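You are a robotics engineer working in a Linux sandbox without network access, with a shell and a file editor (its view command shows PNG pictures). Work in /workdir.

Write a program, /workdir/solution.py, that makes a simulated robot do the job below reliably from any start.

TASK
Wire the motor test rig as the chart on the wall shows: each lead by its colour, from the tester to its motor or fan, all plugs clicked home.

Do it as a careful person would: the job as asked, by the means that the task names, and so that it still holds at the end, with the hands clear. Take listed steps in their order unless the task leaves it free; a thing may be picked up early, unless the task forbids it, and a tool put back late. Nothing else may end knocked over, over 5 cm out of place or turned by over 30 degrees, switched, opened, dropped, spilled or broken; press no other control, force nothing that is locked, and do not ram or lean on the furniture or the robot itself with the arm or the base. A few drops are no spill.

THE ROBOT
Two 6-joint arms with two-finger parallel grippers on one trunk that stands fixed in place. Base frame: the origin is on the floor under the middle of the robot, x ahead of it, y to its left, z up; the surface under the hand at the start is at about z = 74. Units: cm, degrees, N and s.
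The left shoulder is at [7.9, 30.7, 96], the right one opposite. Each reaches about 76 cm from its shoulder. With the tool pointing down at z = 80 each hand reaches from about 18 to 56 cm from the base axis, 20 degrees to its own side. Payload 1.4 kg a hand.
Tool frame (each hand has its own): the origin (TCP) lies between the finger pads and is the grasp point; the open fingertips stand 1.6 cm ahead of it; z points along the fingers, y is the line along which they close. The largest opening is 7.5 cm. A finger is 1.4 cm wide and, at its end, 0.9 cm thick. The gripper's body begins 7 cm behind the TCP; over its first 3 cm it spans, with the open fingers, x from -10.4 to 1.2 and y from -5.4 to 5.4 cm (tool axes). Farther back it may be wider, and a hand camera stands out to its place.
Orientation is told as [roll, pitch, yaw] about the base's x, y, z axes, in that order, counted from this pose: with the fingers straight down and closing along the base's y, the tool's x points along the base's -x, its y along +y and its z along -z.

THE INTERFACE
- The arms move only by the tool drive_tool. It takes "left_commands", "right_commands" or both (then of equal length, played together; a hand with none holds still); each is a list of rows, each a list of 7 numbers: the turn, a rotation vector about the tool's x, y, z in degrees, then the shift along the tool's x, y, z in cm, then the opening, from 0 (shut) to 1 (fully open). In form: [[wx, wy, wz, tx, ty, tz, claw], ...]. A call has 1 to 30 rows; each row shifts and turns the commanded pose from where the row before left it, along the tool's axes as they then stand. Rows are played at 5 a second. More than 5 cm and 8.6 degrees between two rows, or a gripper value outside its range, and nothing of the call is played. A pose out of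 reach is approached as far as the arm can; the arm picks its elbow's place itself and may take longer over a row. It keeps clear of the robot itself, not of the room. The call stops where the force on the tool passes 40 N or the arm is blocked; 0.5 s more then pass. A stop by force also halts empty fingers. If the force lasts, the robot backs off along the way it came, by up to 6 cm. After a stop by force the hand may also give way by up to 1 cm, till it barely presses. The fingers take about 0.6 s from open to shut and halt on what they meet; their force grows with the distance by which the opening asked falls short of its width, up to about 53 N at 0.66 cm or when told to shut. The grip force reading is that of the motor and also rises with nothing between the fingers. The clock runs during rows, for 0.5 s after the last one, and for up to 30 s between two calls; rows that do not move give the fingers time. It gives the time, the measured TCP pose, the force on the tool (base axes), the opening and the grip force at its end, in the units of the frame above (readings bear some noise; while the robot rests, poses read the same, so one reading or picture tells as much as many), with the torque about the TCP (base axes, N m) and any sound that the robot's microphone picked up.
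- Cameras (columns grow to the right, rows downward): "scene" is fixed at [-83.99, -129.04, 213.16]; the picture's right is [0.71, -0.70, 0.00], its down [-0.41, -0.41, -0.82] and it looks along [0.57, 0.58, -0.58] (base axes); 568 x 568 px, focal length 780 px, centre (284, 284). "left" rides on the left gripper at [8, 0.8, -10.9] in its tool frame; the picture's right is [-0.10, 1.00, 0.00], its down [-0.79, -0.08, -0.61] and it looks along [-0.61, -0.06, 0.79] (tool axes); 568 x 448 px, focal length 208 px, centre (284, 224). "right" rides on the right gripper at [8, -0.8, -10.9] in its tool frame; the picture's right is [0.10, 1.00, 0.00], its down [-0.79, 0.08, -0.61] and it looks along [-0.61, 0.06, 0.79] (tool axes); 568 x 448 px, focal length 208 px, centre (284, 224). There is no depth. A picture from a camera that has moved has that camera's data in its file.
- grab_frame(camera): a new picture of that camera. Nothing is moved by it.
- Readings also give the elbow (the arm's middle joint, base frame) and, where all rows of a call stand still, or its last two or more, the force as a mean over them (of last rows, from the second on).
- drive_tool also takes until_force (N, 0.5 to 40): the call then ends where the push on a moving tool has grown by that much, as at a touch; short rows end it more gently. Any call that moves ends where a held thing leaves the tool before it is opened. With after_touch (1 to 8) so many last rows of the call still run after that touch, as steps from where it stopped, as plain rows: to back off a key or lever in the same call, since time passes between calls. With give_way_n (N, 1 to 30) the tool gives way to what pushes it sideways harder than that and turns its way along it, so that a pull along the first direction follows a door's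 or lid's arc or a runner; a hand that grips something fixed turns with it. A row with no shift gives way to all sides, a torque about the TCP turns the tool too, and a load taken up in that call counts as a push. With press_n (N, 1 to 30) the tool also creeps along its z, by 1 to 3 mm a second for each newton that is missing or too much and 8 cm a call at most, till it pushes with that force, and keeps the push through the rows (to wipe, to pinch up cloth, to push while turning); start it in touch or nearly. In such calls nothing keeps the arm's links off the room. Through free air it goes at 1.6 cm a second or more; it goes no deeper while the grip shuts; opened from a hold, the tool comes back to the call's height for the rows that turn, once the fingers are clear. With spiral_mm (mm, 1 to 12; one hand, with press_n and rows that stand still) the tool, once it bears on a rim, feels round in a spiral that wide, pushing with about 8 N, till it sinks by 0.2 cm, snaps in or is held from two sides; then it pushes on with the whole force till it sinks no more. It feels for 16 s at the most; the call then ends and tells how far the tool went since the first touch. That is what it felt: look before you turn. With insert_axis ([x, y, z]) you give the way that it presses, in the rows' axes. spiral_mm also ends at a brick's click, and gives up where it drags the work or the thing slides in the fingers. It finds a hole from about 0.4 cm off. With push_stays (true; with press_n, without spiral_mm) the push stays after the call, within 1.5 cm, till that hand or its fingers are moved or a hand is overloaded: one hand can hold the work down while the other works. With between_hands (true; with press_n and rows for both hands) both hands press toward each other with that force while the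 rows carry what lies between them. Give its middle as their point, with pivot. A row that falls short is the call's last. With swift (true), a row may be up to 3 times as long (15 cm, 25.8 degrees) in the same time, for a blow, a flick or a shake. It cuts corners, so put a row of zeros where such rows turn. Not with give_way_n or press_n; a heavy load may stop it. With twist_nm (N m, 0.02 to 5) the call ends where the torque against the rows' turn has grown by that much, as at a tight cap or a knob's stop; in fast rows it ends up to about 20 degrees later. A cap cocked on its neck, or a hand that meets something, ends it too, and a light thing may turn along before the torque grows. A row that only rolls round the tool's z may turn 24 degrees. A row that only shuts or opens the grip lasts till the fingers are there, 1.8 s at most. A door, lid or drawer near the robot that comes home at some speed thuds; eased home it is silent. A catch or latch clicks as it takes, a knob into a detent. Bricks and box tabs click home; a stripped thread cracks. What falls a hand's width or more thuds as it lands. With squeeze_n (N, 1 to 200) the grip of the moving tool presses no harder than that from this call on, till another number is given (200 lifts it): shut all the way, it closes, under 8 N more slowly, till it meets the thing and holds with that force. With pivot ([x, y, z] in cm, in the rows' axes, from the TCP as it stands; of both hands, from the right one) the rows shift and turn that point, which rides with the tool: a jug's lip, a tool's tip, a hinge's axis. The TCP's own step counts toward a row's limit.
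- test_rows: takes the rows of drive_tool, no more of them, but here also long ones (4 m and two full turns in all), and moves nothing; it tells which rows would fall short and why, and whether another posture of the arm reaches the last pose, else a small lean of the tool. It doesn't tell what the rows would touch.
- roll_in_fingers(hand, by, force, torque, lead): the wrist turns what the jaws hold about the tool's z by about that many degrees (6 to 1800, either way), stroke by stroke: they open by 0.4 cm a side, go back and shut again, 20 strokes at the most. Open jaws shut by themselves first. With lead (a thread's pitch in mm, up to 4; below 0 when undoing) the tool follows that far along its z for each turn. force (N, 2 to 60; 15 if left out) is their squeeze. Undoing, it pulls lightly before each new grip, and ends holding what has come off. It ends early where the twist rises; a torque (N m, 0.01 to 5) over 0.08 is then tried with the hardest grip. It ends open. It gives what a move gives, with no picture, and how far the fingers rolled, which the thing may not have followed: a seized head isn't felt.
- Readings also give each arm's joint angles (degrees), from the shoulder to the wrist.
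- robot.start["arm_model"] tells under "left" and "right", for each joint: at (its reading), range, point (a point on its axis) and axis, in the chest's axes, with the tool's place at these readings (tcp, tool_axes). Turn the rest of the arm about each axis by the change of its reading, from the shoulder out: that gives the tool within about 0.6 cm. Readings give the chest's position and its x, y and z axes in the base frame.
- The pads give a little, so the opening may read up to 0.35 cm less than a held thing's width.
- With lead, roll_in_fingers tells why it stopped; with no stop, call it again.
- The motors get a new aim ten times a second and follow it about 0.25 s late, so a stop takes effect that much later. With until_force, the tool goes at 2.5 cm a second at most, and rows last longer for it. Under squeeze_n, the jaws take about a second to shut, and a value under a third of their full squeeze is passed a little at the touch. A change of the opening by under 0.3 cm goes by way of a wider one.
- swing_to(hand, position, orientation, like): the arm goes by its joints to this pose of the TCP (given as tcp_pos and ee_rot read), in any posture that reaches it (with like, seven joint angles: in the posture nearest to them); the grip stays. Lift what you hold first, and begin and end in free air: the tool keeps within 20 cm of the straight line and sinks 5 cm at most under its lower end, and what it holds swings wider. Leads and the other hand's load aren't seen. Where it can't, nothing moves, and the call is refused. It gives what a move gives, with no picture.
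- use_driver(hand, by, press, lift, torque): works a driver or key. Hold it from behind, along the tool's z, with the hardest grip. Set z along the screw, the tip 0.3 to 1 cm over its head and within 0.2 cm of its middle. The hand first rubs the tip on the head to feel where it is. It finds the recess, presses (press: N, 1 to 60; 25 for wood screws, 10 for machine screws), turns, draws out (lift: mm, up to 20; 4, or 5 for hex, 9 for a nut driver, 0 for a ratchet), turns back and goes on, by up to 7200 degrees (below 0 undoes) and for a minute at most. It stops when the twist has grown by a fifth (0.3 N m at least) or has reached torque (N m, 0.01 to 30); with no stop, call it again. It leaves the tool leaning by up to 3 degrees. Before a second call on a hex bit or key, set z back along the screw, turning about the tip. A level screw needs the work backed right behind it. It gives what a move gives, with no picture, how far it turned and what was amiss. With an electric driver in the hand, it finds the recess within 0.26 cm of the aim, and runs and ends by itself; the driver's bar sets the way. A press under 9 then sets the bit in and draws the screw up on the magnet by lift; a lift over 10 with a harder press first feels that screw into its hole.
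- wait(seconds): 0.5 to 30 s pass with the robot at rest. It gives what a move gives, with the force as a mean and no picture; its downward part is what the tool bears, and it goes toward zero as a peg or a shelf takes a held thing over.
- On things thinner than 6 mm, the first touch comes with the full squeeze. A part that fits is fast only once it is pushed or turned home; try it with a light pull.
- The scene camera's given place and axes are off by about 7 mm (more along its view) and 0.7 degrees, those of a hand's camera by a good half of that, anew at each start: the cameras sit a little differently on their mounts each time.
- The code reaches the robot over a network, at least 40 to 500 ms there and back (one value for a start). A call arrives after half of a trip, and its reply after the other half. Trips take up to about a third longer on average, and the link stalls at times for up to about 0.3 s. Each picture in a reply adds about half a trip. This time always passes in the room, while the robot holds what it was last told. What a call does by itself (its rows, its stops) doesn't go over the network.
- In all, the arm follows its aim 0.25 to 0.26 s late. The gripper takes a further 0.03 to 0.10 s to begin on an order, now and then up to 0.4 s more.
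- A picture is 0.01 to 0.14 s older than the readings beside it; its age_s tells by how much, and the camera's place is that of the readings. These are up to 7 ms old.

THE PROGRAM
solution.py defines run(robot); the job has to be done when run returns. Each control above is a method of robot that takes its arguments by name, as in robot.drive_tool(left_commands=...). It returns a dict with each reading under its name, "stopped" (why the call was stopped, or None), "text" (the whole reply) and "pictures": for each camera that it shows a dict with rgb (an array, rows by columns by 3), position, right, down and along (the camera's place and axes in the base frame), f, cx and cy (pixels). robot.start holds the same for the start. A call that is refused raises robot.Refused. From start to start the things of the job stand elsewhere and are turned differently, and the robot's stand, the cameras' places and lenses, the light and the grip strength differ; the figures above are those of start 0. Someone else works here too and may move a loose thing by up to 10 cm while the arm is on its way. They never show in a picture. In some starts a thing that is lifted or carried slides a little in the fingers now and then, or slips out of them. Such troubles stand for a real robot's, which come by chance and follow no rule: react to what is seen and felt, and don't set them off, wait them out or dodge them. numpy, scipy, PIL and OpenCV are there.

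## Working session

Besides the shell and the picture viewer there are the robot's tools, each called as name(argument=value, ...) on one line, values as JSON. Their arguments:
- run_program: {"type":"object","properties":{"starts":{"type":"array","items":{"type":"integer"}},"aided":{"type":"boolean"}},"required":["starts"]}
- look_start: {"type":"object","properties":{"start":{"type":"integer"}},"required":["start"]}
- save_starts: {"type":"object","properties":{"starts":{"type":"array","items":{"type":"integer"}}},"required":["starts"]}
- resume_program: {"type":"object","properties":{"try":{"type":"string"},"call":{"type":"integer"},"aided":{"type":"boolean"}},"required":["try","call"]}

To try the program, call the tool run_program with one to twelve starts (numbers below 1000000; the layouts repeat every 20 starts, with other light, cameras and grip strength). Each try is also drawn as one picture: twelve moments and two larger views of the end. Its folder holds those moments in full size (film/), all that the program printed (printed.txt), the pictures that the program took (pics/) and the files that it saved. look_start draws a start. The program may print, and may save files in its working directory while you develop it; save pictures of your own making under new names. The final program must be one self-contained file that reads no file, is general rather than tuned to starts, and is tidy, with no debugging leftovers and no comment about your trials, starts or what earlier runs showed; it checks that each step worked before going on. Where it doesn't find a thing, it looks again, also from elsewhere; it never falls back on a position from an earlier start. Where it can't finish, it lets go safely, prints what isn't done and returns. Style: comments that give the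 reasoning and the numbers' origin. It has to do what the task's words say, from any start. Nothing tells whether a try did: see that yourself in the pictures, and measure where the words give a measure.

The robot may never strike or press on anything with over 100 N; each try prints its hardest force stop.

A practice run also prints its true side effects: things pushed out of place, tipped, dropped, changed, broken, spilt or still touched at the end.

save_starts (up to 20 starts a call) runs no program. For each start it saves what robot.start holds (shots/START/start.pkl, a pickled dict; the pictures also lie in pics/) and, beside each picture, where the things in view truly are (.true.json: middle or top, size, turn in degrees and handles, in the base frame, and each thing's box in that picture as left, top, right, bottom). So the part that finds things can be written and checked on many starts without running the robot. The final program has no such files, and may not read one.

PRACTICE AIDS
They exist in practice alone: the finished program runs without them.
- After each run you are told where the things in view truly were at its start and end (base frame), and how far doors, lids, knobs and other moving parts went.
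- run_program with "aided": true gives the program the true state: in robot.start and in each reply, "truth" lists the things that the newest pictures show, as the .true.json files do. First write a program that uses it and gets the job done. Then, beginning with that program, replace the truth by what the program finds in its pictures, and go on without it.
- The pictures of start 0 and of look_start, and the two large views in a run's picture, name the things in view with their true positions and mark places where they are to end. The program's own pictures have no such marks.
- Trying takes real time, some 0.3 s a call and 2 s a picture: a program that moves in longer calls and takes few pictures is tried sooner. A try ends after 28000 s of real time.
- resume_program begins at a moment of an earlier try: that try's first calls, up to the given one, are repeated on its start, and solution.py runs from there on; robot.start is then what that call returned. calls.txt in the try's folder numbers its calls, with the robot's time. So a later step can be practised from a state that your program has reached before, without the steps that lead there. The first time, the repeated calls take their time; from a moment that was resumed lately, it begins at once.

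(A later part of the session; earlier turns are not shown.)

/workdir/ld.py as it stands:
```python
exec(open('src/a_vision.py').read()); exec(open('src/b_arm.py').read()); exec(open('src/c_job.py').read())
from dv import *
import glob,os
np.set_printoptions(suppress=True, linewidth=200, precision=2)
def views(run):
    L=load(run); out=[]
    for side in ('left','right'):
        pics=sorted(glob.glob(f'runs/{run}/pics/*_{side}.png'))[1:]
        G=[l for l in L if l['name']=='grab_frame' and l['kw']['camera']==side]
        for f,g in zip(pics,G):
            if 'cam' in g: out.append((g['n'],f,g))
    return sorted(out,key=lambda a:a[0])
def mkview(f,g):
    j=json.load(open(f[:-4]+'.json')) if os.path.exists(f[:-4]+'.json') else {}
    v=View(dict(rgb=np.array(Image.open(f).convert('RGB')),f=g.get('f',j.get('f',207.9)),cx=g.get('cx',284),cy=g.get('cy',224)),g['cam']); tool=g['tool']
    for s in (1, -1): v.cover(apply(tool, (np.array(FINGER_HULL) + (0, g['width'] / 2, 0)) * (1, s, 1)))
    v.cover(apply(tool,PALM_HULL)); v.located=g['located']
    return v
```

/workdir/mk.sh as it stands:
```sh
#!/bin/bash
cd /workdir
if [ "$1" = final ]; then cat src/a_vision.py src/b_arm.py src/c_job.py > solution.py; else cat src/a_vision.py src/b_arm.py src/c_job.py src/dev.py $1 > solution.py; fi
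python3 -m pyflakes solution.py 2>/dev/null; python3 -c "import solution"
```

```bash
cd /workdir && sed -n 258,345p src/c_job.py
```

```text
            self.rise(arm)
            arm.claw = 1.0
            self.station(arm, place)
            views.append(arm.look(self.filled))
            for colour in filter(wanted, colours):
                plugs = [plug for plug in self.loose[colour] + self.find(views[-1], colour) if plug.score > 0.1]
                self.loose[colour] = distinct(plugs, 2.5)[:len(self.open_sockets(colour))]
        self.bench = Bench(views, sum(self.loose.values(), []))

    def find(self, view, colour, *where):
        """The loose plugs of a lead in a view; one that is in its socket isn't taken for them."""
        seated = [at_socket(socket, -NOSE[0]) for socket in self.filled]
        return [plug for plug in find_plugs(view, colour, *where)
                if not any(PLUG_ROOM.hides(apply(inv(T), [plug.place]), apply(inv(T), view.eye))[0] for T in seated)]

    # ---- choosing

    def blocked(self, tool):
        """Whether the hand would touch the rig or the robot's own frame."""
        x, _, z = apply(self.estimate.rig @ tool, HAND_POINTS).T
        return meets_rig(tool, self.filled) or ((x < ROBOT_FRONT) & (z < 88)).any()

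    def pluggable(self, plug):
        return (not plug.on_side and abs(dip(plug.T)) < 15 and abs(heading(plug.T)) < 110
                and not self.blocked(Grasp.for_plugging(None, plug).tool(plug.T)))

    def plan(self):
        """The next lead and where it is to go, or None if there is nothing left to try."""
        leads, done = {}, []
        for colour in COLOURS:
            lane = sorted(SOCKETS[socket][0] for socket in self.sockets(colour))
            if not self.open_sockets(colour) or self.setbacks[colour] >= PATIENCE:
                done.append(lane)
                continue
            ys = ([plug.place[1] for plug in self.loose[colour]]
                  or [T[1, 3] for T in self.bench.cable(colour)] or lane)
            begun = len(self.open_sockets(colour)) == 1
            leads[colour] = Lead((min(ys), max(ys)), lane, begun, not all(map(self.pluggable, self.loose[colour])),
                                 0.6 * max(0, self.setbacks[colour] - 2) - 4 * begun + 4)
        return first_move(leads, done, self.bench.stacked())

    def grasp_cost(self, grasp):
        tool = grasp.tool(grasp.plug.T)
        if self.blocked(tool):
            return np.inf
        tried = sum(0.7 + 0.7 * (abs(old.lean - grasp.lean) < 5)
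                    for old in self.failed if np.linalg.norm(old.tool(old.plug.T)[:3, 3] - tool[:3, 3]) < 2)
        return (grasp.arm.strain(tool, shifted(tool, (0, 0, HOVER))) + tried + 0.2 * (grasp.arm is not self.active)
                + grasp.hindrance(self.bench, {self.chart[socket[1]] for socket in self.filled}))

    def ways_to_plug(self, colour):
        """(cost, grasp, action, goal) for each plug that one arm could take straight to a socket."""
        plugs, sockets = self.loose[colour], self.open_sockets(colour)
        for arm, plug, socket in itertools.product(self.arms, filter(self.pluggable, plugs), sockets):
            grasp, goal = Grasp.for_plugging(arm, plug), at_socket(socket, -NOSE[0] - 1)
            cost = self.grasp_cost(grasp) + arm.strain(grasp.tool(goal))
            if len(plugs) == 2:
                # The other plug shouldn't be dragged. The lead stays untwisted if its left plug
                # goes to its left socket and if no plug passes over the other.
                y, partner = plug.place[1], self.other_end(plug)
                its_goal = sum(SOCKETS[other][0] for other in sockets) - goal[1, 3]
                cost += (max(0, np.linalg.norm(partner - goal[:3, 3]) - SPAN + 2) / 4
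                         + 0.5 * ((partner[1] - y) * (its_goal - goal[1, 3]) < 0)
                         + 0.5 * ((partner[1] - y) * (partner[1] - goal[1, 3]) < 0))
            yield cost, grasp, self.plug_in, socket

    def ways_to_shift(self, plugs, slot):
        """The same for laying a plug down at `slot` or, with none, where it can be taken better."""
        for plug in plugs:
            y, partner = plug.place[1], self.other_end(plug)[1]
            if slot is None:
                lane = [SOCKETS[socket][0] for socket in self.open_sockets(plug.colour)]
                aim = y + np.clip(min(lane, key=lambda end: abs(end - y)) - y, -10, 10)
            else:
                aim = slot + APART / 2 * np.sign(slot - partner if abs(partner - slot) < APART else y - partner)
            for arm, turn, lean, ahead in itertools.product(self.arms, (0, 180), (40, 20, 0, -18), (0, 0.6, -0.6)):
                grasp = Grasp.from_above(arm, plug, lean, turn, ahead)
                cost = self.grasp_cost(grasp)
                if cost < np.inf:
                    there = grasp._replace(turn=0).tool(pose((-10, aim, LYING_Z)))
                    yield (2 + cost + min(arm.strain(there), 1.5) + 0.3 * abs(ahead) + abs(lean - 25) / 100 + turn / 180
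                           + abs(wrap(heading(plug.T) + turn)) / 300 + 0.5 * ((partner - y) * (partner - aim) < 0),
                           grasp, self.shift, aim)

    def ways_to_tug(self, colour, plugs):
        """The same for drawing a plug out by its cable, best from 6 cm behind it."""
        others = [other for other in COLOURS if other != colour]
        anchors = [at_socket(socket, 0)[:3, 3] for socket in self.filled]
```

```bash
cd /workdir && sed -n 1,400p src/a_vision.py
```

```text
import heapq
import itertools
from collections import Counter, namedtuple
from functools import lru_cache

import cv2
import numpy as np
from scipy import ndimage
from scipy.spatial import ConvexHull
from scipy.spatial.transform import Rotation

# --------------------------------------------------------------------------
# Poses: 4 x 4 matrices, cm and degrees. "Rig frame": the origin is the middle
# of the tester's Z socket, x goes into the sockets, y to the left, z up.
# --------------------------------------------------------------------------


def pose(xyz=(0, 0, 0), roll=0.0, pitch=0.0, yaw=0.0):
    T = np.eye(4)
    T[:3, :3] = Rotation.from_euler("xyz", [roll, pitch, yaw], degrees=True).as_matrix()
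    T[:3, 3] = xyz
    return T


def from_step(step):
    """The pose for a shift (cm) and a rotation vector (degrees)."""
    T = np.eye(4)
    T[:3, :3] = cv2.Rodrigues(np.radians(np.asarray(step[3:], float)))[0]
    T[:3, 3] = step[:3]
    return T


def to_step(T):
    return np.r_[T[:3, 3], Rotation.from_matrix(T[:3, :3]).as_rotvec(degrees=True)]


def inv(T):
    out = np.eye(4)
    out[:3, :3] = T[:3, :3].T
    out[:3, 3] = -T[:3, 3] @ T[:3, :3]
    return out


def apply(T, points):
    return np.asarray(points, float) @ T[:3, :3].T + T[:3, 3]


def shifted(T, xyz):
    return pose(xyz) @ T


def heading(T):
    return np.degrees(np.arctan2(T[1, 0], T[0, 0]))


def level(T):
    return pose(T[:3, 3], yaw=heading(T))


def dip(T):
    """By how many degrees the x axis points down."""
    return -np.degrees(np.arcsin(T[2, 0]))


def wrap(degrees):
    return (degrees + 180) % 360 - 180


def jacobian(function, x, h=1e-3):
    at = function(x)
    return at, np.array([(function(x + d) - at) / h for d in np.eye(len(x)) * h]).T


def ramp(value, zero, one):
    return np.clip((value - zero) / (one - zero), 0, 1)


DOWN = pose(pitch=180)  # the tool's axes at ee_rot = [0, 0, 0]

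# --------------------------------------------------------------------------
# The things of the job
# --------------------------------------------------------------------------

CHANNELS = ("X", "Y", "Z", "E", "FAN")  # the chart's rows, from the top
COLOURS = ("red", "green", "blue", "yellow", "white")

# The rig is one rigid unit. All ten sockets lie in its front plane (x = 0) at
# one height; these are their y, and the cap height of the label over each.
SOCKETS = {
    ("tester", "X"): (7.41, 1.60), ("tester", "Y"): (3.70, 1.60), ("tester", "Z"): (0.0, 1.60),
    ("tester", "E"): (-3.70, 1.60), ("tester", "FAN"): (-7.41, 1.06),
    ("load", "X"): (22.24, 1.79), ("load", "Y"): (14.78, 1.79), ("load", "Z"): (-14.76, 1.86),
    ("load", "E"): (-21.31, 1.86), ("load", "FAN"): (-27.87, 1.41),
}
LABEL_Z = 2.26  # the labels' middle over the sockets' middle
MAT_Z = -4.05   # the mat that the leads lie on
RIG_TOP = 3.7   # the top of the tester and of the motors' plates
WALL_X = 18.0   # the wall with the chart; only the scale of the chart's picture depends on it

# A plug, in its own frame (x toward the nose, origin in the body's middle).
BODY = (2.2, 1.6, 1.2)
NOSE = (0.8, 1.1, 0.6)
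BOOT = 0.9      # the black cone behind the body
CABLE = 0.4     # thickness

# The labels' bold sans letters as outlines, in hundredths of their height.
GLYPHS = {
    "X": [[(74, 0), (49, 40), (23, 0), (1, 0), (36, 53), (4, 100), (26, 100), (49, 65), (71, 100),
           (93, 100), (62, 53), (96, 0)]],
    "Y": [[(59, 41), (59, 0), (38, 0), (38, 41), (2, 100), (24, 100), (48, 58), (73, 100), (95, 100)]],
    "Z": [[(85, 0), (4, 0), (4, 15), (58, 84), (10, 84), (10, 100), (82, 100), (82, 85), (28, 16), (85, 16)]],
    "E": [[(10, 0), (10, 100), (88, 100), (88, 84), (31, 84), (31, 59), (84, 59), (84, 43), (31, 43),
           (31, 16), (91, 16), (91, 0)]],
    "FAN": [[(31, 84), (31, 53), (82, 53), (82, 37), (31, 37), (31, 0), (10, 0), (10, 100), (83, 100), (83, 84)],
            [(161, 0), (152, 26), (114, 26), (105, 0), (84, 0), (121, 100), (146, 100), (182, 0)],
            [(133, 85), (119, 41), (148, 41)],
            [(256, 0), (214, 75), (214, 0), (195, 0), (195, 100), (219, 100), (262, 25), (262, 100),
             (281, 100), (281, 0)]],
}

# The right hand's open fingers as its camera sees their outline (tool frame);
# the left hand is its mirror image.
FINGER_OUTLINE = [
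    [(0.65, 6.21, -5.99), (0.61, 3.68, 1.33)],
    [(0.45, 3.75, 1.46), (-0.72, 3.70, 1.28), (-4.30, 3.91, -2.72)],
    [(0.34, -6.20, -6.78), (0.47, -6.11, -4.98), (0.53, -4.47, -1.20), (0.47, -4.02, 1.58)],
    [(0.32, -3.75, 1.67), (-1.01, -3.70, 0.99), (-3.83, -3.84, -2.34)],
]
# A hull round one finger (y counted outward from its pad) and round the palm.
FINGER_HULL = [(0.55, 0, 1.7), (-0.9, 0, 1.5), (0.55, 0.35, 1.7), (-0.9, 0.35, 1.5), (0.6, 2.45, -4.9),
               (1.0, 0, -6.8), (-8.0, 0, -6.8), (1.0, 2.6, -6.8), (-8.0, 2.6, -6.8)]
PALM_HULL = list(itertools.product((-10.4, 1.3), (-5.6, 5.6), (-14.0, -6.4)))
OPENING = 7.5


class Solid:
    """A convex body: its corners, faces and edges."""

    def __init__(self, corners, creased=True):
        self.corners = np.array(corners, float)
        hull = ConvexHull(self.corners)
        self.faces = hull.equations
        self.creased = creased
        self.edges = [(*np.delete(triangle, k), i, j)
                      for i, (triangle, neighbours) in enumerate(zip(hull.simplices, hull.neighbors))
                      for k, j in enumerate(neighbours)
                      if j > i and self.faces[i, :3] @ self.faces[j, :3] < 0.9999]

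    def hides(self, points, eye):
        a = points @ self.faces[:, :3].T + self.faces[:, 3]
        b = self.faces[:, :3] @ eye + self.faces[:, 3]
        t = a / np.where(abs(a - b) < 1e-9, 1e-9, a - b)
        return np.where(a > b, t, 0).max(1).clip(0) < np.where(a < b, t, 1).min(1).clip(None, 1) - 1e-4


def block(x0, x1, width, height):
    return Solid(list(itertools.product((x0, x1), (-width / 2, width / 2), (-height / 2, height / 2))))


def cone(x0, r0, x1, r1):
    return Solid([(x, r * np.cos(a), r * np.sin(a)) for x, r in ((x0, r0), (x1, r1))
                  for a in np.arange(12) * np.pi / 6], creased=False)


HALF = BODY[0] / 2
TIP = HALF + NOSE[0]
LYING_Z = MAT_Z + BODY[2] / 2
# The body's rounded edges draw its outline in, most where it meets its own shadow.
PLUG_PARTS = (block(-HALF + 0.01, HALF - 0.01, BODY[1] - 0.03, BODY[2] - 0.1),
              block(HALF, TIP, NOSE[1], NOSE[2]),
              cone(-HALF, 0.37, -HALF - BOOT, 0.26))
PLUG_CORNERS = np.vstack([part.corners for part in PLUG_PARTS])
PLUG_ROOM = block(-HALF - 0.15, TIP + 0.15, BODY[1] + 0.3, BODY[2] + 0.3)
CABLE_START = cone(-HALF - BOOT, 0.3, -HALF - BOOT - 3, 0.5)  # widens, as the cable may bend

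# --------------------------------------------------------------------------
# Pictures
# --------------------------------------------------------------------------


class View:
    """A hand camera's picture and that camera's pose `cam` in the rig frame."""

    def __init__(self, picture, cam):
        self.rgb = np.asarray(picture["rgb"])
        self.f = picture["f"]
        self.centre = np.array([picture["cx"], picture["cy"]]) - 0.5
        self.cam = cam
        self.grey = self.rgb.astype(np.float32).mean(2)
        # The root evens out the contrast of edges in light and in shade.
        self.even = np.sqrt(self.rgb.astype(np.float32) * 255)
        self.free = np.ones(self.grey.shape, np.uint8)  # 0 where the hand is in the way
        self.located = False
        self._likeness = None

    @property
    def eye(self):
        return self.cam[:3, 3]

    def depth(self, points):
        return (np.asarray(points) - self.eye) @ self.cam[:3, 2]

    def pixels(self, points, cam=None):
        cam = self.cam if cam is None else cam
        c = (np.asarray(points) - cam[:3, 3]) @ cam[:3, :3]
        return c[..., :2] / np.maximum(c[..., 2:], 1e-2) * self.f + self.centre

    def inside(self, uv, margin=2):
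        h, w = self.grey.shape
        return (uv > margin).all(-1) & (uv < (w - 1 - margin, h - 1 - margin)).all(-1)

    def on_plane(self, uv, axis, level, cam=None):
        """Where the rays through these pixels meet the plane point[axis] = level."""
        cam = self.cam if cam is None else cam
        uv = np.asarray(uv, float)
        rays = np.concatenate([(uv - self.centre) / self.f, np.ones(uv.shape[:-1] + (1,))], -1) @ cam[:3, :3].T
        along = rays[..., axis:axis + 1]
        return cam[:3, 3] + rays * (level - cam[axis, 3]) / np.where(abs(along) < 1e-6, 1e-6, along)

    def cover(self, points, margin=2):
        hull = cv2.convexHull(self.pixels(points).round().astype(np.int32))
        cv2.fillConvexPoly(self.free, hull, 0)
        cv2.polylines(self.free, [hull], True, 0, 2 * margin)

    def sample(self, image, uv, how=cv2.INTER_CUBIC):
        uv = np.clip(uv, -1e4, 1e4).astype(np.float32)
        return cv2.remap(image, uv[..., 0], uv[..., 1], how, borderMode=cv2.BORDER_REPLICATE)

    def front_patch(self, middle, shape, pitch):
        """A square-on picture of the rig's front plane, and which of it is seen."""
        y, z = np.meshgrid(middle[1] - (np.arange(shape[1]) - (shape[1] - 1) / 2) * pitch,
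                           middle[2] - (np.arange(shape[0]) - (shape[0] - 1) / 2) * pitch)
        uv = self.pixels(np.stack([0 * y, y, z], -1))
        return self.sample(self.grey, uv), self.inside(uv) & (self.sample(self.free, uv, cv2.INTER_NEAREST) > 0)

    def front_pixel_size(self, middle):
        spans = self.pixels(middle + np.array([[0, 0.1, 0], [0, 0, 0.1]])) - self.pixels(middle)
        return 0.1 / np.sqrt(abs(np.linalg.det(spans)) + 1e-6)

    @property
    def likeness(self):
        """For each lead colour, and for "dark", how much each pixel looks like it (0 to 1).

        Colours go by ratios of channels, which shade leaves alone; the limits lie between
        the leads' dyes and the nearest other thing (the wooden board, the blue-grey mat).
        White and dark go by the brightness against the surroundings."""
        if self._likeness is None:
            rgb = self.rgb.astype(np.float32) + 4
            r, g, b = cv2.split(rgb)
            low, high = rgb.min(2), rgb.max(2)

            def around(a):
                small = cv2.resize(a, None, fx=0.25, fy=0.25, interpolation=cv2.INTER_AREA)
                return cv2.resize(cv2.medianBlur(small.clip(1, 255).astype(np.uint8), 25), a.shape[::-1])

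            self._likeness = {
                "red": ramp(1 - np.maximum(g, b) / r, 0.4, 0.6),
                "green": ramp(1 - np.maximum(r, b) / g, 0.1, 0.25),
                "blue": ramp(1 - np.maximum(r, g) / b, 0.24, 0.4),
                "yellow": ramp(1 - b / np.minimum(r, g), 0.42, 0.65) * ramp(g / r, 0.55, 0.65),
                "white": ramp(low / around(low), 1.15, 1.5) * ramp(low / high, 0.6, 0.7),
                "dark": ramp(high / around(high), 0.75, 0.5),
            }
        return self._likeness


def robust_fit(misses, start, spread, weights, scale, group=1):
    """Least squares with a prior (zero mean, covariance `spread`) in which misses beyond
    `scale` count less and less. Gives the result, its covariance and each miss's weight."""
    x, prior = np.array(start, float), np.linalg.inv(spread)
    trust = np.ones(len(weights))
    for round_ in range(5):
        r, J = jacobian(misses, x)
        if round_:
            trust = np.repeat(1 / (1 + (r.reshape(-1, group) ** 2).sum(1) / scale ** 2), group)
        w = weights * trust
        information = J.T @ (J * w[:, None]) + prior
        x -= np.linalg.solve(information, J.T @ (w * r) + prior @ x)
    return x, np.linalg.inv(information), trust[::group]


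def find_edges(view, ends, reach):
    """For short lines in the picture, the nearest strong edge within `reach` pixels across
    each: a point on it, the line's normal and how clear the edge is (0 to 1)."""
    along = ends[:, 1] - ends[:, 0]
    normal = along[:, ::-1] * [1, -1] / np.linalg.norm(along, axis=1, keepdims=True)
    across = np.arange(-reach - 1, reach + 1.01, 0.5)
    uv = (ends[:, None, None, 0] + np.linspace(0, 1, 5)[:, None, None] * along[:, None, None]
          + across[:, None] * normal[:, None, None])
    profile = view.sample(view.even, uv.reshape(-1, len(across), 2)).reshape(len(ends), 5, -1, 3).mean(1)
    slope = np.linalg.norm(profile[:, 2:] - profile[:, :-2], axis=2)
    across, mid = across[2:-2], slope[:, 1:-1]
    score = ((mid >= slope[:, :-2]) & (mid >= slope[:, 2:])) * np.sqrt(mid) * np.exp(-0.5 * (across / reach) ** 2)
    k, i = score.argmax(1), np.arange(len(ends))
    a, b, c = slope[i, k], slope[i, k + 1], slope[i, k + 2]
    offset = np.clip(across[k] + 0.25 * (a - c) / np.minimum(a - 2 * b + c, -1e-6), -reach, reach)
    clear = b / (b + 8) * (score.max(1) > 0) * view.inside(ends.mean(1))  # 8: a few times the grain
    return ends.mean(1) + normal * offset[:, None], normal, clear


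def split(a, b, count):
    """An edge in `count` pieces, without its ends, where other edges blur in."""
    t = np.linspace(0.08, 0.92, count + 1)[:, None]
    points = np.asarray(a) * (1 - t) + np.asarray(b) * t
    return np.stack([points[:-1], points[1:]], 1)


# --------------------------------------------------------------------------
# Where the camera is: on the hand (by the fingers), to the rig (by the labels)
# --------------------------------------------------------------------------


def find_mount(view, mirror):
    """The camera's true pose in the tool frame from the open fingers' outline, or None.
    Here view.cam is the given pose in the tool frame."""
    given = view.cam
    lines = [np.array(line) * [1, mirror, 1] for line in FINGER_OUTLINE]
    pieces = np.vstack([split(a, b, max(2, int(np.linalg.norm(view.pixels(a) - view.pixels(b)) / 7)))
                        for line in lines for a, b in zip(line, line[1:])])
    middles = pieces.mean(1)
    along = np.diff(view.pixels(pieces), axis=1)[:, 0]
    normal = along[:, ::-1] * [1, -1] / np.linalg.norm(along, axis=1, keepdims=True)
    smooth = cv2.GaussianBlur(view.even.mean(2), (0, 0), 1.2)
    slopes = np.dstack([cv2.Sobel(smooth, -1, 1, 0), cv2.Sobel(smooth, -1, 0, 1)]) / 8
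    # The mount is off by some 4 mm: try shifts up to three times that.
    shifts = np.array(list(itertools.product(np.arange(-1.2, 1.21, 0.08), repeat=3)))
    found = view.sample(slopes, view.pixels(middles - shifts[:, None]), cv2.INTER_LINEAR)
    best = shifts[np.minimum(abs((found * normal).sum(2)), 6).mean(1).argmax()]
    x = np.r_[best @ given[:3, :3], 0, 0, 0]
    for reach in (3, 2, 1.5):
        uv, normal, clear = find_edges(view, view.pixels(pieces, given @ from_step(x)), reach)
        x, _, trust = robust_fit(lambda s: ((view.pixels(middles, given @ from_step(s)) - uv) * normal).sum(1),
                                 x, np.diag([0.35] * 3 + [0.3] * 3) ** 2, clear / 0.5 ** 2, 0.8)
    return given @ from_step(x) if (clear * trust).mean() > 0.35 else None


PRINT_PITCH = 0.06  # cm per pixel of the drawn labels, about what the camera resolves close up


def rectangle(width, height):
    return np.array([(-1, -1), (1, -1), (1, 1), (-1, 1)]) * (width / 2, height / 2)


def outlines(socket, part):
    """What is printed at a socket, about the middle of that part: its "label", its "mouth"
    (a light frame on the dark tester, a dark slot on the light plates) or "both"."""
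    if part == "mouth":
        return [rectangle(1.23, 0.72)] + ([rectangle(1.35, 0.84)] if socket[0] == "tester" else [])
    if part == "label":
        strokes = [np.array(stroke, float) for stroke in GLYPHS[socket[1]]]
        middle = (np.vstack(strokes).min(0) + np.vstack(strokes).max(0)) / 2
        return [(stroke - middle) / 100 * SOCKETS[socket][1] for stroke in strokes]
    return ([o + (0, LABEL_Z - PART_Z["both"]) for o in outlines(socket, "label")]
            + [o - (0, PART_Z["both"]) for o in outlines(socket, "mouth")])


PART_Z = {"mouth": 0.0, "label": LABEL_Z, "both": 1.3}


@lru_cache(maxsize=None)
def drawing(socket, part, blur):
    shapes = outlines(socket, part)
    half = np.abs(np.vstack(shapes)).max(0) + 0.33
    if part == "both":
        half[0] = max(half[0], 1.6)
    w, h = (2 * np.round(half / PRINT_PITCH / 2).astype(int) * 2 + 1).tolist()
    fine = np.zeros((6 * h, 6 * w), np.uint8)
    cv2.fillPoly(fine, [np.round((s * (1, -1) / PRINT_PITCH * 6 + (3 * w - 0.5, 3 * h - 0.5)) * 16).astype(np.int32)
                        for s in shapes], 255, shift=4)
    ink = cv2.resize(fine.astype(np.float32) / 255, (w, h), interpolation=cv2.INTER_AREA)
    return cv2.GaussianBlur(ink, (0, 0), blur / PRINT_PITCH) * (1 if socket[0] == "tester" else -1)


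def print_at(view, socket, part, softness):
    """A part's middle, the size of a pixel there and its drawing, blurred to match."""
    middle = np.array([0, SOCKETS[socket][0], PART_Z[part]])
    if view.depth(middle) < 4 or not view.inside(view.pixels(middle)):
        return None
    size = view.front_pixel_size(middle)
    return middle, size, drawing(socket, part, round(float(np.clip(softness * size, 0.03, 0.3)), 2))


def rough_marks(view, reach):
    """Each label's best match within `reach` cm of where it is expected, as
    (pixel, true place, weight), without those that disagree with most others."""
    found = []
    for socket in SOCKETS:
        seen = print_at(view, socket, "both", 0.9)
        if seen is None:
            continue
        middle, _, model = seen
        model, pitch = model[::2, ::2], 2 * PRINT_PITCH
        n = int(reach / pitch)
        patch, _ = view.front_patch(middle, np.add(model.shape, 2 * n), pitch)
        _, match, _, (j, i) = cv2.minMaxLoc(cv2.matchTemplate(patch, model, cv2.TM_CCOEFF_NORMED))
        if match > 0.6:
            found.append((middle, np.array([0, n - j, n - i]) * pitch))
    # A wrong camera pose shifts the labels by an amount that changes evenly along the rig.
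    agreed = []
    for (m0, d0), (m1, d1) in itertools.combinations(found, 2):
```

```bash
cd /workdir && sed -n 400,730p src/a_vision.py
```

```text
    for (m0, d0), (m1, d1) in itertools.combinations(found, 2):
        slope = (d1 - d0) / (m1[1] - m0[1])
        fits = [(m, d) for m, d in found if np.linalg.norm(d0 + slope * (m[1] - m0[1]) - d) < 0.4 + 0.15 * reach]
        if np.linalg.norm(slope) < 0.1 + 0.03 * reach and len(fits) > len(agreed):
            agreed = fits
    return [(view.pixels(m + d), m, np.eye(2) / 0.15) for m, d in agreed]


def exact_marks(view, filled):
    """The same to a fraction of a pixel, for each label and empty socket: the patch is
    explained by the drawing, its slopes (the shift), its blur and an uneven light."""
    marks = []
    for socket, part in itertools.product(SOCKETS, ("label", "mouth")):
        seen = None if part == "mouth" and socket in filled else print_at(view, socket, part, 0.65)
        if seen is None:
            continue
        middle, size, model = seen
        patch, ok = view.front_patch(middle, model.shape, PRINT_PITCH)
        if ok.mean() < 0.3 or model[ok].std() < 0.5 * model.std():
            continue
        down, right = np.gradient(model, PRINT_PITCH)
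        rows, columns = np.indices(model.shape) * PRINT_PITCH
        A = np.stack([model, right, down, cv2.Laplacian(model, -1), 1 + 0 * model, rows, columns], -1)[ok]
        w = np.ones(len(A))
        for _ in range(3):
            normal = A.T @ (A * w[:, None]) + 1e-6 * np.eye(7)
            x = np.linalg.solve(normal, A.T @ (patch[ok] * w))
            rest = patch[ok] - A @ x
            w = 1 / (1 + (rest / (3.7 * np.median(abs(rest)) + 0.03 * abs(x[0]) + 1e-3)) ** 2)
        if x[0] <= 0 or (A[:, :3] @ x[:3]).std() < 1.3 * rest.std():
            continue  # covered by a cable, or drowned in a reflection
        # Some six camera pixels share their noise; a twelfth of a pixel remains at best.
        spread = (np.linalg.inv(normal)[1:3, 1:3] * 6 * (rest.std() / x[0] * size / PRINT_PITCH) ** 2
                  + np.eye(2) * (size / 12) ** 2)
        marks.append((view.pixels(middle + [0, *x[1:3] / x[0]]), middle,
                      np.linalg.cholesky(np.linalg.inv(spread)).T))
    return marks


def locate(view, spread, reach, filled=(), start=(0,) * 6):
    """Corrects view.cam by the rig's labels. `spread` is the covariance of its error.
    Gives the correction, its covariance and the number of marks that agree, or None."""
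    expected, x = view.cam, np.array(start, float)
    stages = [lambda r=r: rough_marks(view, r) for r in ([reach, 1.0] if reach > 1 else [reach])]
    for stage in stages + [lambda: exact_marks(view, filled)] * 3:
        view.cam = expected @ from_step(x)
        marks = stage()
        if len(marks) < 2:
            continue
        uv, places, weights = map(np.array, zip(*marks))

        def misses(step):
            off = view.on_plane(uv, 0, 0.0, expected @ from_step(step)) - places
            return np.einsum("nij,nj->ni", weights, off[:, 1:]).ravel()

        x, left, trust = robust_fit(misses, x, spread, np.ones(2 * len(marks)), 2.5, group=2)
    agreeing = int((trust > 0.4).sum()) if len(marks) >= 2 else 0
    view.located = agreeing >= 3 and agreeing >= 0.6 * len(marks)
    view.cam = expected @ from_step(x) if view.located else expected
    return (x, left, agreeing) if view.located else None


# --------------------------------------------------------------------------
# Plugs
# --------------------------------------------------------------------------


def plug_edges(view, T):
    """The pieces of a plug's edges that show from this camera, in the plug's frame."""
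    eye, seen = apply(inv(T), view.eye), []
    for part in PLUG_PARTS:
        facing = part.faces[:, :3] @ eye + part.faces[:, 3] > 0
        pieces = [np.zeros((0, 2, 3))]
        for a, b, i, j in part.edges:
            if facing[i] != facing[j] or (facing[i] and part.creased):
                length = np.linalg.norm(np.diff(view.pixels(apply(T, part.corners[[a, b]])), axis=0))
                # A crease shows at the middle of the rounding, inside the sharp corner.
                inward = 0.025 * (part.faces[i, :3] + part.faces[j, :3]) * (facing[i] == facing[j])
                if length > 1.5:
                    pieces.append(split(*(part.corners[[a, b]] - inward), int(np.clip(round(length / 4), 1, 12))))
        pieces = np.vstack(pieces)
        for other in PLUG_PARTS + (CABLE_START,):
            if other is not part:
                pieces = pieces[~(other.hides(pieces[:, 0], eye) | other.hides(pieces[:, 1], eye))]
        seen.append(pieces)
    return np.vstack(seen)


def fit_plug(view, T, spread, start=(0,) * 6):
    """Moves a plug's pose till its edges lie on the picture's. `spread` tells how far it
    may go (cm and degrees, own axes). Gives the pose and the share of edges that fit."""
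    x = np.array(start, float)
    for reach in (2.5, 2, 1.5):
        now = T @ from_step(x)
        pieces = plug_edges(view, now)
        if len(pieces) < 6:
            return T, 0.0
        uv, normal, clear = find_edges(view, view.pixels(apply(now, pieces)), reach)
        middles = pieces.mean(1)
        x, _, trust = robust_fit(lambda s: ((view.pixels(apply(T @ from_step(s), middles)) - uv) * normal).sum(1),
                                 x, np.diag(np.square(spread)), clear / 0.4 ** 2, 0.35 * reach)
    return T @ from_step(x), float((clear * trust).mean())


def colour_misfit(view, colour, T, slack=0):
    """How badly the picture shows a body of this colour with a white nose and a black boot
    at pose T (0: perfectly, 1: nothing there), at the best shift within `slack` pixels;
    and the pixel that the plug's middle then has."""
    middle = view.pixels(T[:3, 3])
    ring = 0.3 * view.f / max(view.depth(T[:3, 3]), 3)  # a rim round the plug must be free of it
    half = int(min(np.abs(view.pixels(apply(T, PLUG_CORNERS)) - middle).max() + ring, 90)) + 2
    size, white = 2 * half + 1, 255 * (colour == "white")
    model, weight = np.zeros((3 * size, 3 * size, 3), np.uint8), np.zeros((3 * size, 3 * size), np.uint8)
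    body, nose, boot = PLUG_PARTS
    parts = [(nose, (white, 255, 0)), (body, (255, white, 0)), (boot, (0, 0, 255))]
    for part, paint in parts[::-1 if apply(inv(T), view.eye)[0] > 0 else 1]:
        corners = (view.pixels(apply(T, part.corners)) - middle + half + 0.5) * 3 - 0.5
        hull = cv2.convexHull(np.round(corners.clip(-2000, 2000) * 4).astype(np.int32))
        cv2.fillConvexPoly(model, hull, paint, shift=2)
        cv2.fillConvexPoly(weight, hull, 255, shift=2)
        cv2.polylines(weight, [hull], True, 255, max(1, int(6 * ring)), shift=2)
    model, weight = (cv2.resize(a, (size, size), interpolation=cv2.INTER_AREA).astype(np.float32) / 255
                     for a in (model, weight))
    weight = weight[..., None] * np.float32([1, 0.6, 0.6])
    patch = np.dstack([cv2.getRectSubPix(view.likeness[name], (size + 2 * slack,) * 2, tuple(middle.tolist()))
                       for name in (colour, "white", "dark")])
    misfit = 1 + (cv2.matchTemplate(patch * patch, weight, cv2.TM_CCORR)
                  - 2 * cv2.matchTemplate(patch, weight * model, cv2.TM_CCORR)) / (weight * model * model).sum()
    least, _, at, _ = cv2.minMaxLoc(misfit)
    return least, middle + at - slack


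class Plug:
    """A plug as seen: its colour, pose and how well it matched (good from about 0.2 up)."""

    def __init__(self, colour, T, score):
        self.colour, self.T, self.score = colour, T, score

    @property
    def place(self):
        return self.T[:3, 3]

    @property
    def on_side(self):
        return abs(self.T[2, 1]) > abs(self.T[2, 2])


def find_plugs(view, colour, near=None, within=4.0):
    """The plugs of this colour that lie on the bench, the clearest first."""
    ground = view.on_plane(np.dstack(np.indices(view.grey.shape)[::-1]), 2, LYING_Z)
    depth = view.depth(ground)
    bench = (depth > 3) & (depth < 55) & (ground[..., 0] < 0.5) & (ground[..., 0] > -45) & (view.free > 0)
    # Plugs are where the colour is thicker than a cable (radius 0.2) can be.
    blob = ((view.likeness[colour] > 0.5) & bench).astype(np.uint8)
    radius = cv2.distanceTransform(blob, cv2.DIST_L2, 5) * depth / view.f
    cores, count = ndimage.label(radius > 0.42)
    plugs = []
    for core in (cores == k for k in range(1, count + 1)):
        place = np.average(ground[core], 0, radius[core] ** 4)
        if radius[core].max() > 1.8 or (near is not None and np.linalg.norm((place - near)[:2]) > within):
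            continue
        slack, best = int(0.8 * view.f / view.depth(place)) + 1, None
        for roll, height in ((0, BODY[2]), (90, BODY[1])):
            misfit, uv, yaw = min(((*colour_misfit(view, colour, pose(place, roll, 0, yaw), slack), yaw)
                                   for yaw in range(0, 360, 15)), key=lambda tried: tried[0])
            if misfit > 0.7:
                continue
            T = pose(view.on_plane(uv, 2, MAT_Z + height / 2), roll, 0, yaw)
            T, fit = fit_plug(view, T, [0.6, 0.6, 0.6, 3, 12, 3] if roll else [0.6, 0.6, 0.6, 3, 3, 12])
            plug = Plug(colour, T, fit - colour_misfit(view, colour, T)[0])
            if best is None or plug.score > best.score:
                best = plug
        if best and best.score > 0 and view.inside(view.pixels(best.place), 6):
            plugs.append(best)
    return distinct(plugs, 1.4)


def distinct(plugs, apart):
    """The plugs by falling score, without those that repeat a better one."""
    plugs = sorted(plugs, key=lambda plug: -plug.score)
    return [plug for k, plug in enumerate(plugs)
            if all(np.linalg.norm(plug.place - better.place) > apart for better in plugs[:k])]


def follow_plug(view, plug, spread):
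    """A plug that was seen a moment ago, in a new view; None if it is gone. In the hand's
    shadow white looks like any grey, so that plug is known by its edges alone."""
    _, uv = colour_misfit(view, plug.colour, plug.T, int(0.6 * view.f / view.depth(plug.place)) + 1)
    ray = np.r_[(uv - view.centre) / view.f, 1]
    centred = shifted(plug.T, apply(view.cam, ray * view.depth(plug.place)) - plug.place)
    T, fit = max((fit_plug(view, plug.T, spread, to_step(inv(plug.T) @ start)) for start in (plug.T, centred)),
                 key=lambda result: result[1])
    coloured = plug.colour == "white" or colour_share(view, plug.colour, T) > 0.25
    return Plug(plug.colour, T, fit) if fit > 0.3 and coloured else None


def colour_share(view, colour, T):
    """How much of the body's outline at pose T is filled with this colour."""
    inner = np.array(list(itertools.product(np.linspace(-0.42, 0.42, 5), repeat=3))) * BODY
    return view.sample(view.likeness[colour], view.pixels(apply(T, inner))[None], cv2.INTER_LINEAR).mean()


# --------------------------------------------------------------------------
# Cables
# --------------------------------------------------------------------------


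class Bench:
    """The bench from above, each place from the nearest view: where each lead's cable shows."""

    PITCH = 0.1
    PLACES = np.stack(np.meshgrid(np.arange(-34, -0.5, PITCH), np.arange(-46, 48, PITCH), MAT_Z + CABLE / 2,
                                  indexing="ij"), -1)[:, :, 0]
    # A thin cable blurs with the mat, but the way in which it shifts the mat's colour stays.
    # These are its angles in the plane of (red - green, yellow - blue).
    HUES = {"red": (-20, 45), "yellow": (50, 105), "green": (120, 190), "blue": (210, 285)}

    def __init__(self, views, plugs):
        self.views, self.plugs = views, plugs
        self.masks = {colour: np.zeros(self.PLACES.shape[:2], np.uint8) for colour in COLOURS}
        nearest = np.full(self.PLACES.shape[:2], 45.0)  # farther off, a cable is under two pixels wide
        for view in views:
            uv, distance = view.pixels(self.PLACES), np.linalg.norm(self.PLACES - view.eye, axis=2)
            better = (distance < nearest) & view.inside(uv) & (view.sample(view.free, uv, cv2.INTER_NEAREST) > 0)
            nearest[better] = distance[better]
            rgb = view.sample(view.rgb, uv, cv2.INTER_LINEAR)
            r, g, b = cv2.split(np.log((rgb + 8.0) / (cv2.medianBlur(rgb, 39) + 8.0)))  # 39: over twice a plug
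            shift = r - g + 1j * ((r + g) / 2 - b)
            strength = {colour: abs(shift) * ((np.angle(shift, deg=True) - low) % 360 < high - low)
                        for colour, (low, high) in self.HUES.items()}
            strength["white"] = 1.7 * np.min([r, g, b], 0)
            for plug in plugs:
                for colour, part in ((plug.colour, PLUG_ROOM), ("white", PLUG_PARTS[1])):
                    outline = view.on_plane(view.pixels(apply(plug.T, part.corners)), 2, MAT_Z + CABLE / 2)
                    hull = cv2.convexHull(np.array(self.cells(outline)[::-1], np.int32).T.copy())
                    cv2.fillConvexPoly(strength[colour], hull, 0)
                    cv2.polylines(strength[colour], [hull], True, 0, 4)
            for colour, s in strength.items():  # half the peak is where a blurred line truly ends
                self.masks[colour][better] = ((s > 0.22) & (s > 0.45 * cv2.dilate(s, np.ones((7, 7)))))[better]
        self.seen = nearest < 45

    def cells(self, points):
        cells = np.round((points - self.PLACES[0, 0])[:, :2] / self.PITCH).astype(int)
        return tuple(cells.clip(0, np.subtract(self.seen.shape, 1)).T)

    def taken(self, points, colours=COLOURS):
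        """The share of these places on the bench that leads of these colours take up."""
        return np.max([self.masks[colour][self.cells(points)] for colour in colours], 0).mean()

    def hanging(self, points, colours):
        """The same for places in the air, by the nearest view that shows most of them."""
        for view in sorted(self.views, key=lambda view: np.linalg.norm(view.eye - points.mean(0))):
            uv = view.pixels(points)[None]
            seen = view.inside(uv) & (view.sample(view.free, uv, cv2.INTER_NEAREST) > 0)
            if colours and seen.mean() > 0.7:
                return np.max([view.sample(view.likeness[c], uv, cv2.INTER_LINEAR) > 0.3 for c in colours], 0)[seen].mean()
        return 0.0

    def pieces(self, colour):
        """The parts of a lead's cable, without specks."""
        labels, count = ndimage.label(self.masks[colour], np.ones((3, 3)))
        sizes = np.bincount(labels.ravel()) * self.PITCH ** 2
        return [(labels == k).astype(np.uint8) for k in range(1, count + 1) if sizes[k] > 0.6]

    def stacked(self):
        """(upper, lower) for leads that cross: the upper one shows in a break of the lower."""
        disc = cv2.getStructuringElement(cv2.MORPH_ELLIPSE, (2 * round(1.1 / self.PITCH) + 1,) * 2)
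        pieces, shown = {colour: self.pieces(colour) for colour in COLOURS}, Counter()
        for lower in COLOURS:
            breaks = sum(cv2.dilate(piece, disc) for piece in pieces[lower]) > 1
            for upper in set(COLOURS) - {lower}:
                shown[upper, lower] = np.sum(breaks * sum(pieces[upper])) * self.PITCH ** 2
        return {pair for pair, size in shown.items() if size > 0.15 + shown[pair[::-1]]}

    def cable(self, colour):
        """Poses along a lead's cable, a centimetre apart, with x along it and toward the rig."""
        points = self.PLACES[sum(self.pieces(colour), 0 * self.masks[colour]) > 0]
        found = []
        for point in points[::7]:
            near = points[np.linalg.norm(points - point, axis=1) < 1.3]
            (across, along), axes = np.linalg.eigh(np.cov(near[:, :2].T) if len(near) > 5 else np.eye(2))
            middle = near.mean(0)
            if across < 0.05 and along > 0.4 and all(np.linalg.norm(middle - T[:3, 3]) > 1 for T in found):
                found.append(pose(middle, yaw=np.degrees(np.arctan(axes[1, 1] / (axes[0, 1] or 1e-9)))))
        return found


# --------------------------------------------------------------------------
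# The chart
# --------------------------------------------------------------------------


def read_chart(view):
    """The lead colour of each of the chart's rows, or None.

    Each row has a level bar in its lead's colour, with a caption over it, from the tester's
    socket to the load of the same name. The four dyed bars are found by colour. The white one
    fills the gap that they leave in the even spacing; with no gap it is the last if a caption
    stands under the lowest dyed bar, else the first."""
    step = 0.15
    y, z = np.meshgrid(np.arange(40, -40, -step), np.arange(42, -8, -step))
    uv = view.pixels(np.stack([0 * y + WALL_X, y, z], -1))
    seen = view.inside(uv) & (view.on_plane(uv, 0, 0.0)[..., 2] > RIG_TOP)  # lower rays show the rig
    dyed = [colour for colour in COLOURS if colour != "white"]
    bars = np.array([cv2.blur(view.sample(view.likeness[colour], uv, cv2.INTER_LINEAR) * seen, (7, 3))
                     for colour in dyed])
    columns = np.flatnonzero((bars.max(1) > 0.25).all(0))
    if len(columns) * step < 8:  # less might miss the captions
        return None
    rows = bars.argmax(1)[:, columns]
    middle = np.median(rows, 1)
    gaps = np.diff(np.sort(middle))
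    spacing = np.median(gaps)
    if not 2 < spacing * step < 7 or abs(gaps / spacing - np.round(gaps / spacing)).max() > 0.25:
        return None
    slots = np.round((middle - middle.min()) / spacing).astype(int)
    if slots.max() == 3:
        strokes = cv2.blur(abs(cv2.Sobel(view.sample(view.grey, uv), -1, 1, 0)), (1, 5))
        lettering = strokes[(rows + round(0.55 * spacing)).clip(0, len(z) - 1), columns].mean(1)
        share = lettering[slots == 3][0] / np.median(lettering[slots < 3])
        if 0.35 < share < 0.55:
            return None
        slots += share < 0.5
    if slots.max() > 4 or len(set(slots)) < 4:
        return None
    named = dict(zip(slots, dyed))
    return {channel: named.get(slot, "white") for slot, channel in enumerate(CHANNELS)}
```

```bash
cd /workdir && sed -n 342,362p src/c_job.py; ./mk.sh; cat sv.py
```

```text
    def ways_to_tug(self, colour, plugs):
        """The same for drawing a plug out by its cable, best from 6 cm behind it."""
        others = [other for other in COLOURS if other != colour]
        anchors = [at_socket(socket, 0)[:3, 3] for socket in self.filled]
        for T in self.bench.cable(colour):
            place = T[:3, 3]
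            # Within 7 cm of a socket a cable is in the air.
            if any(np.linalg.norm(place - anchor) < 7 for anchor in anchors):
                continue
            plug = min(plugs, key=lambda plug: np.linalg.norm(plug.place - place), default=None)
            away = T[:3, 0] * np.sign(T[:3, 0] @ (place - plug.place) if plug else -14 - place[0])
            cost = 4.5 + (abs(np.linalg.norm(plug.place - place) - 6) / 5 if plug else 1)
            cost += 15 * self.bench.taken(grid(T, (-1, 2), (-1.6, 1.6), (0, 0)), others)
            for arm, lean in itertools.product(self.arms, (30, 10, -10)):
                grasp = Grasp.from_above(arm, Plug(colour, shifted(T, (0, 0, LYING_Z - place[2])), 0), lean)
                pull = next((pull * away for pull in (7, 5, 3)
                             if not self.blocked(shifted(grasp.tool(grasp.plug.T), pull * away))), None)
                if pull is not None:
                    yield cost + self.grasp_cost(grasp) + (7 - np.linalg.norm(pull)) / 5, grasp, self.tug, pull

    def landing(self, arm, aim, anchor):
# usage: sv.py run crop scale n1 n2 ... : show looks, upright
import sys
exec(open('ld.py').read())
run,crop,sc=sys.argv[1:4]; ns=list(map(int,sys.argv[4:])); sc=float(sc)
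V={n:(f,g) for n,f,g in views(run)}
ims=[]
for n in ns:
    f,g=V[n]; im=np.array(Image.open(f).convert('RGB'))
    if crop!='-':
        x0,y0,x1,y1=map(int,crop.split(',')); im=im[y0:y1,x0:x1]
    im=up(im[::-1,::-1],sc); cv2.putText(im,str(n),(3,14),0,0.5,(255,255,0),1); ims.append(im)
save(tile(ims,max(1,1600//ims[0].shape[1])))
```

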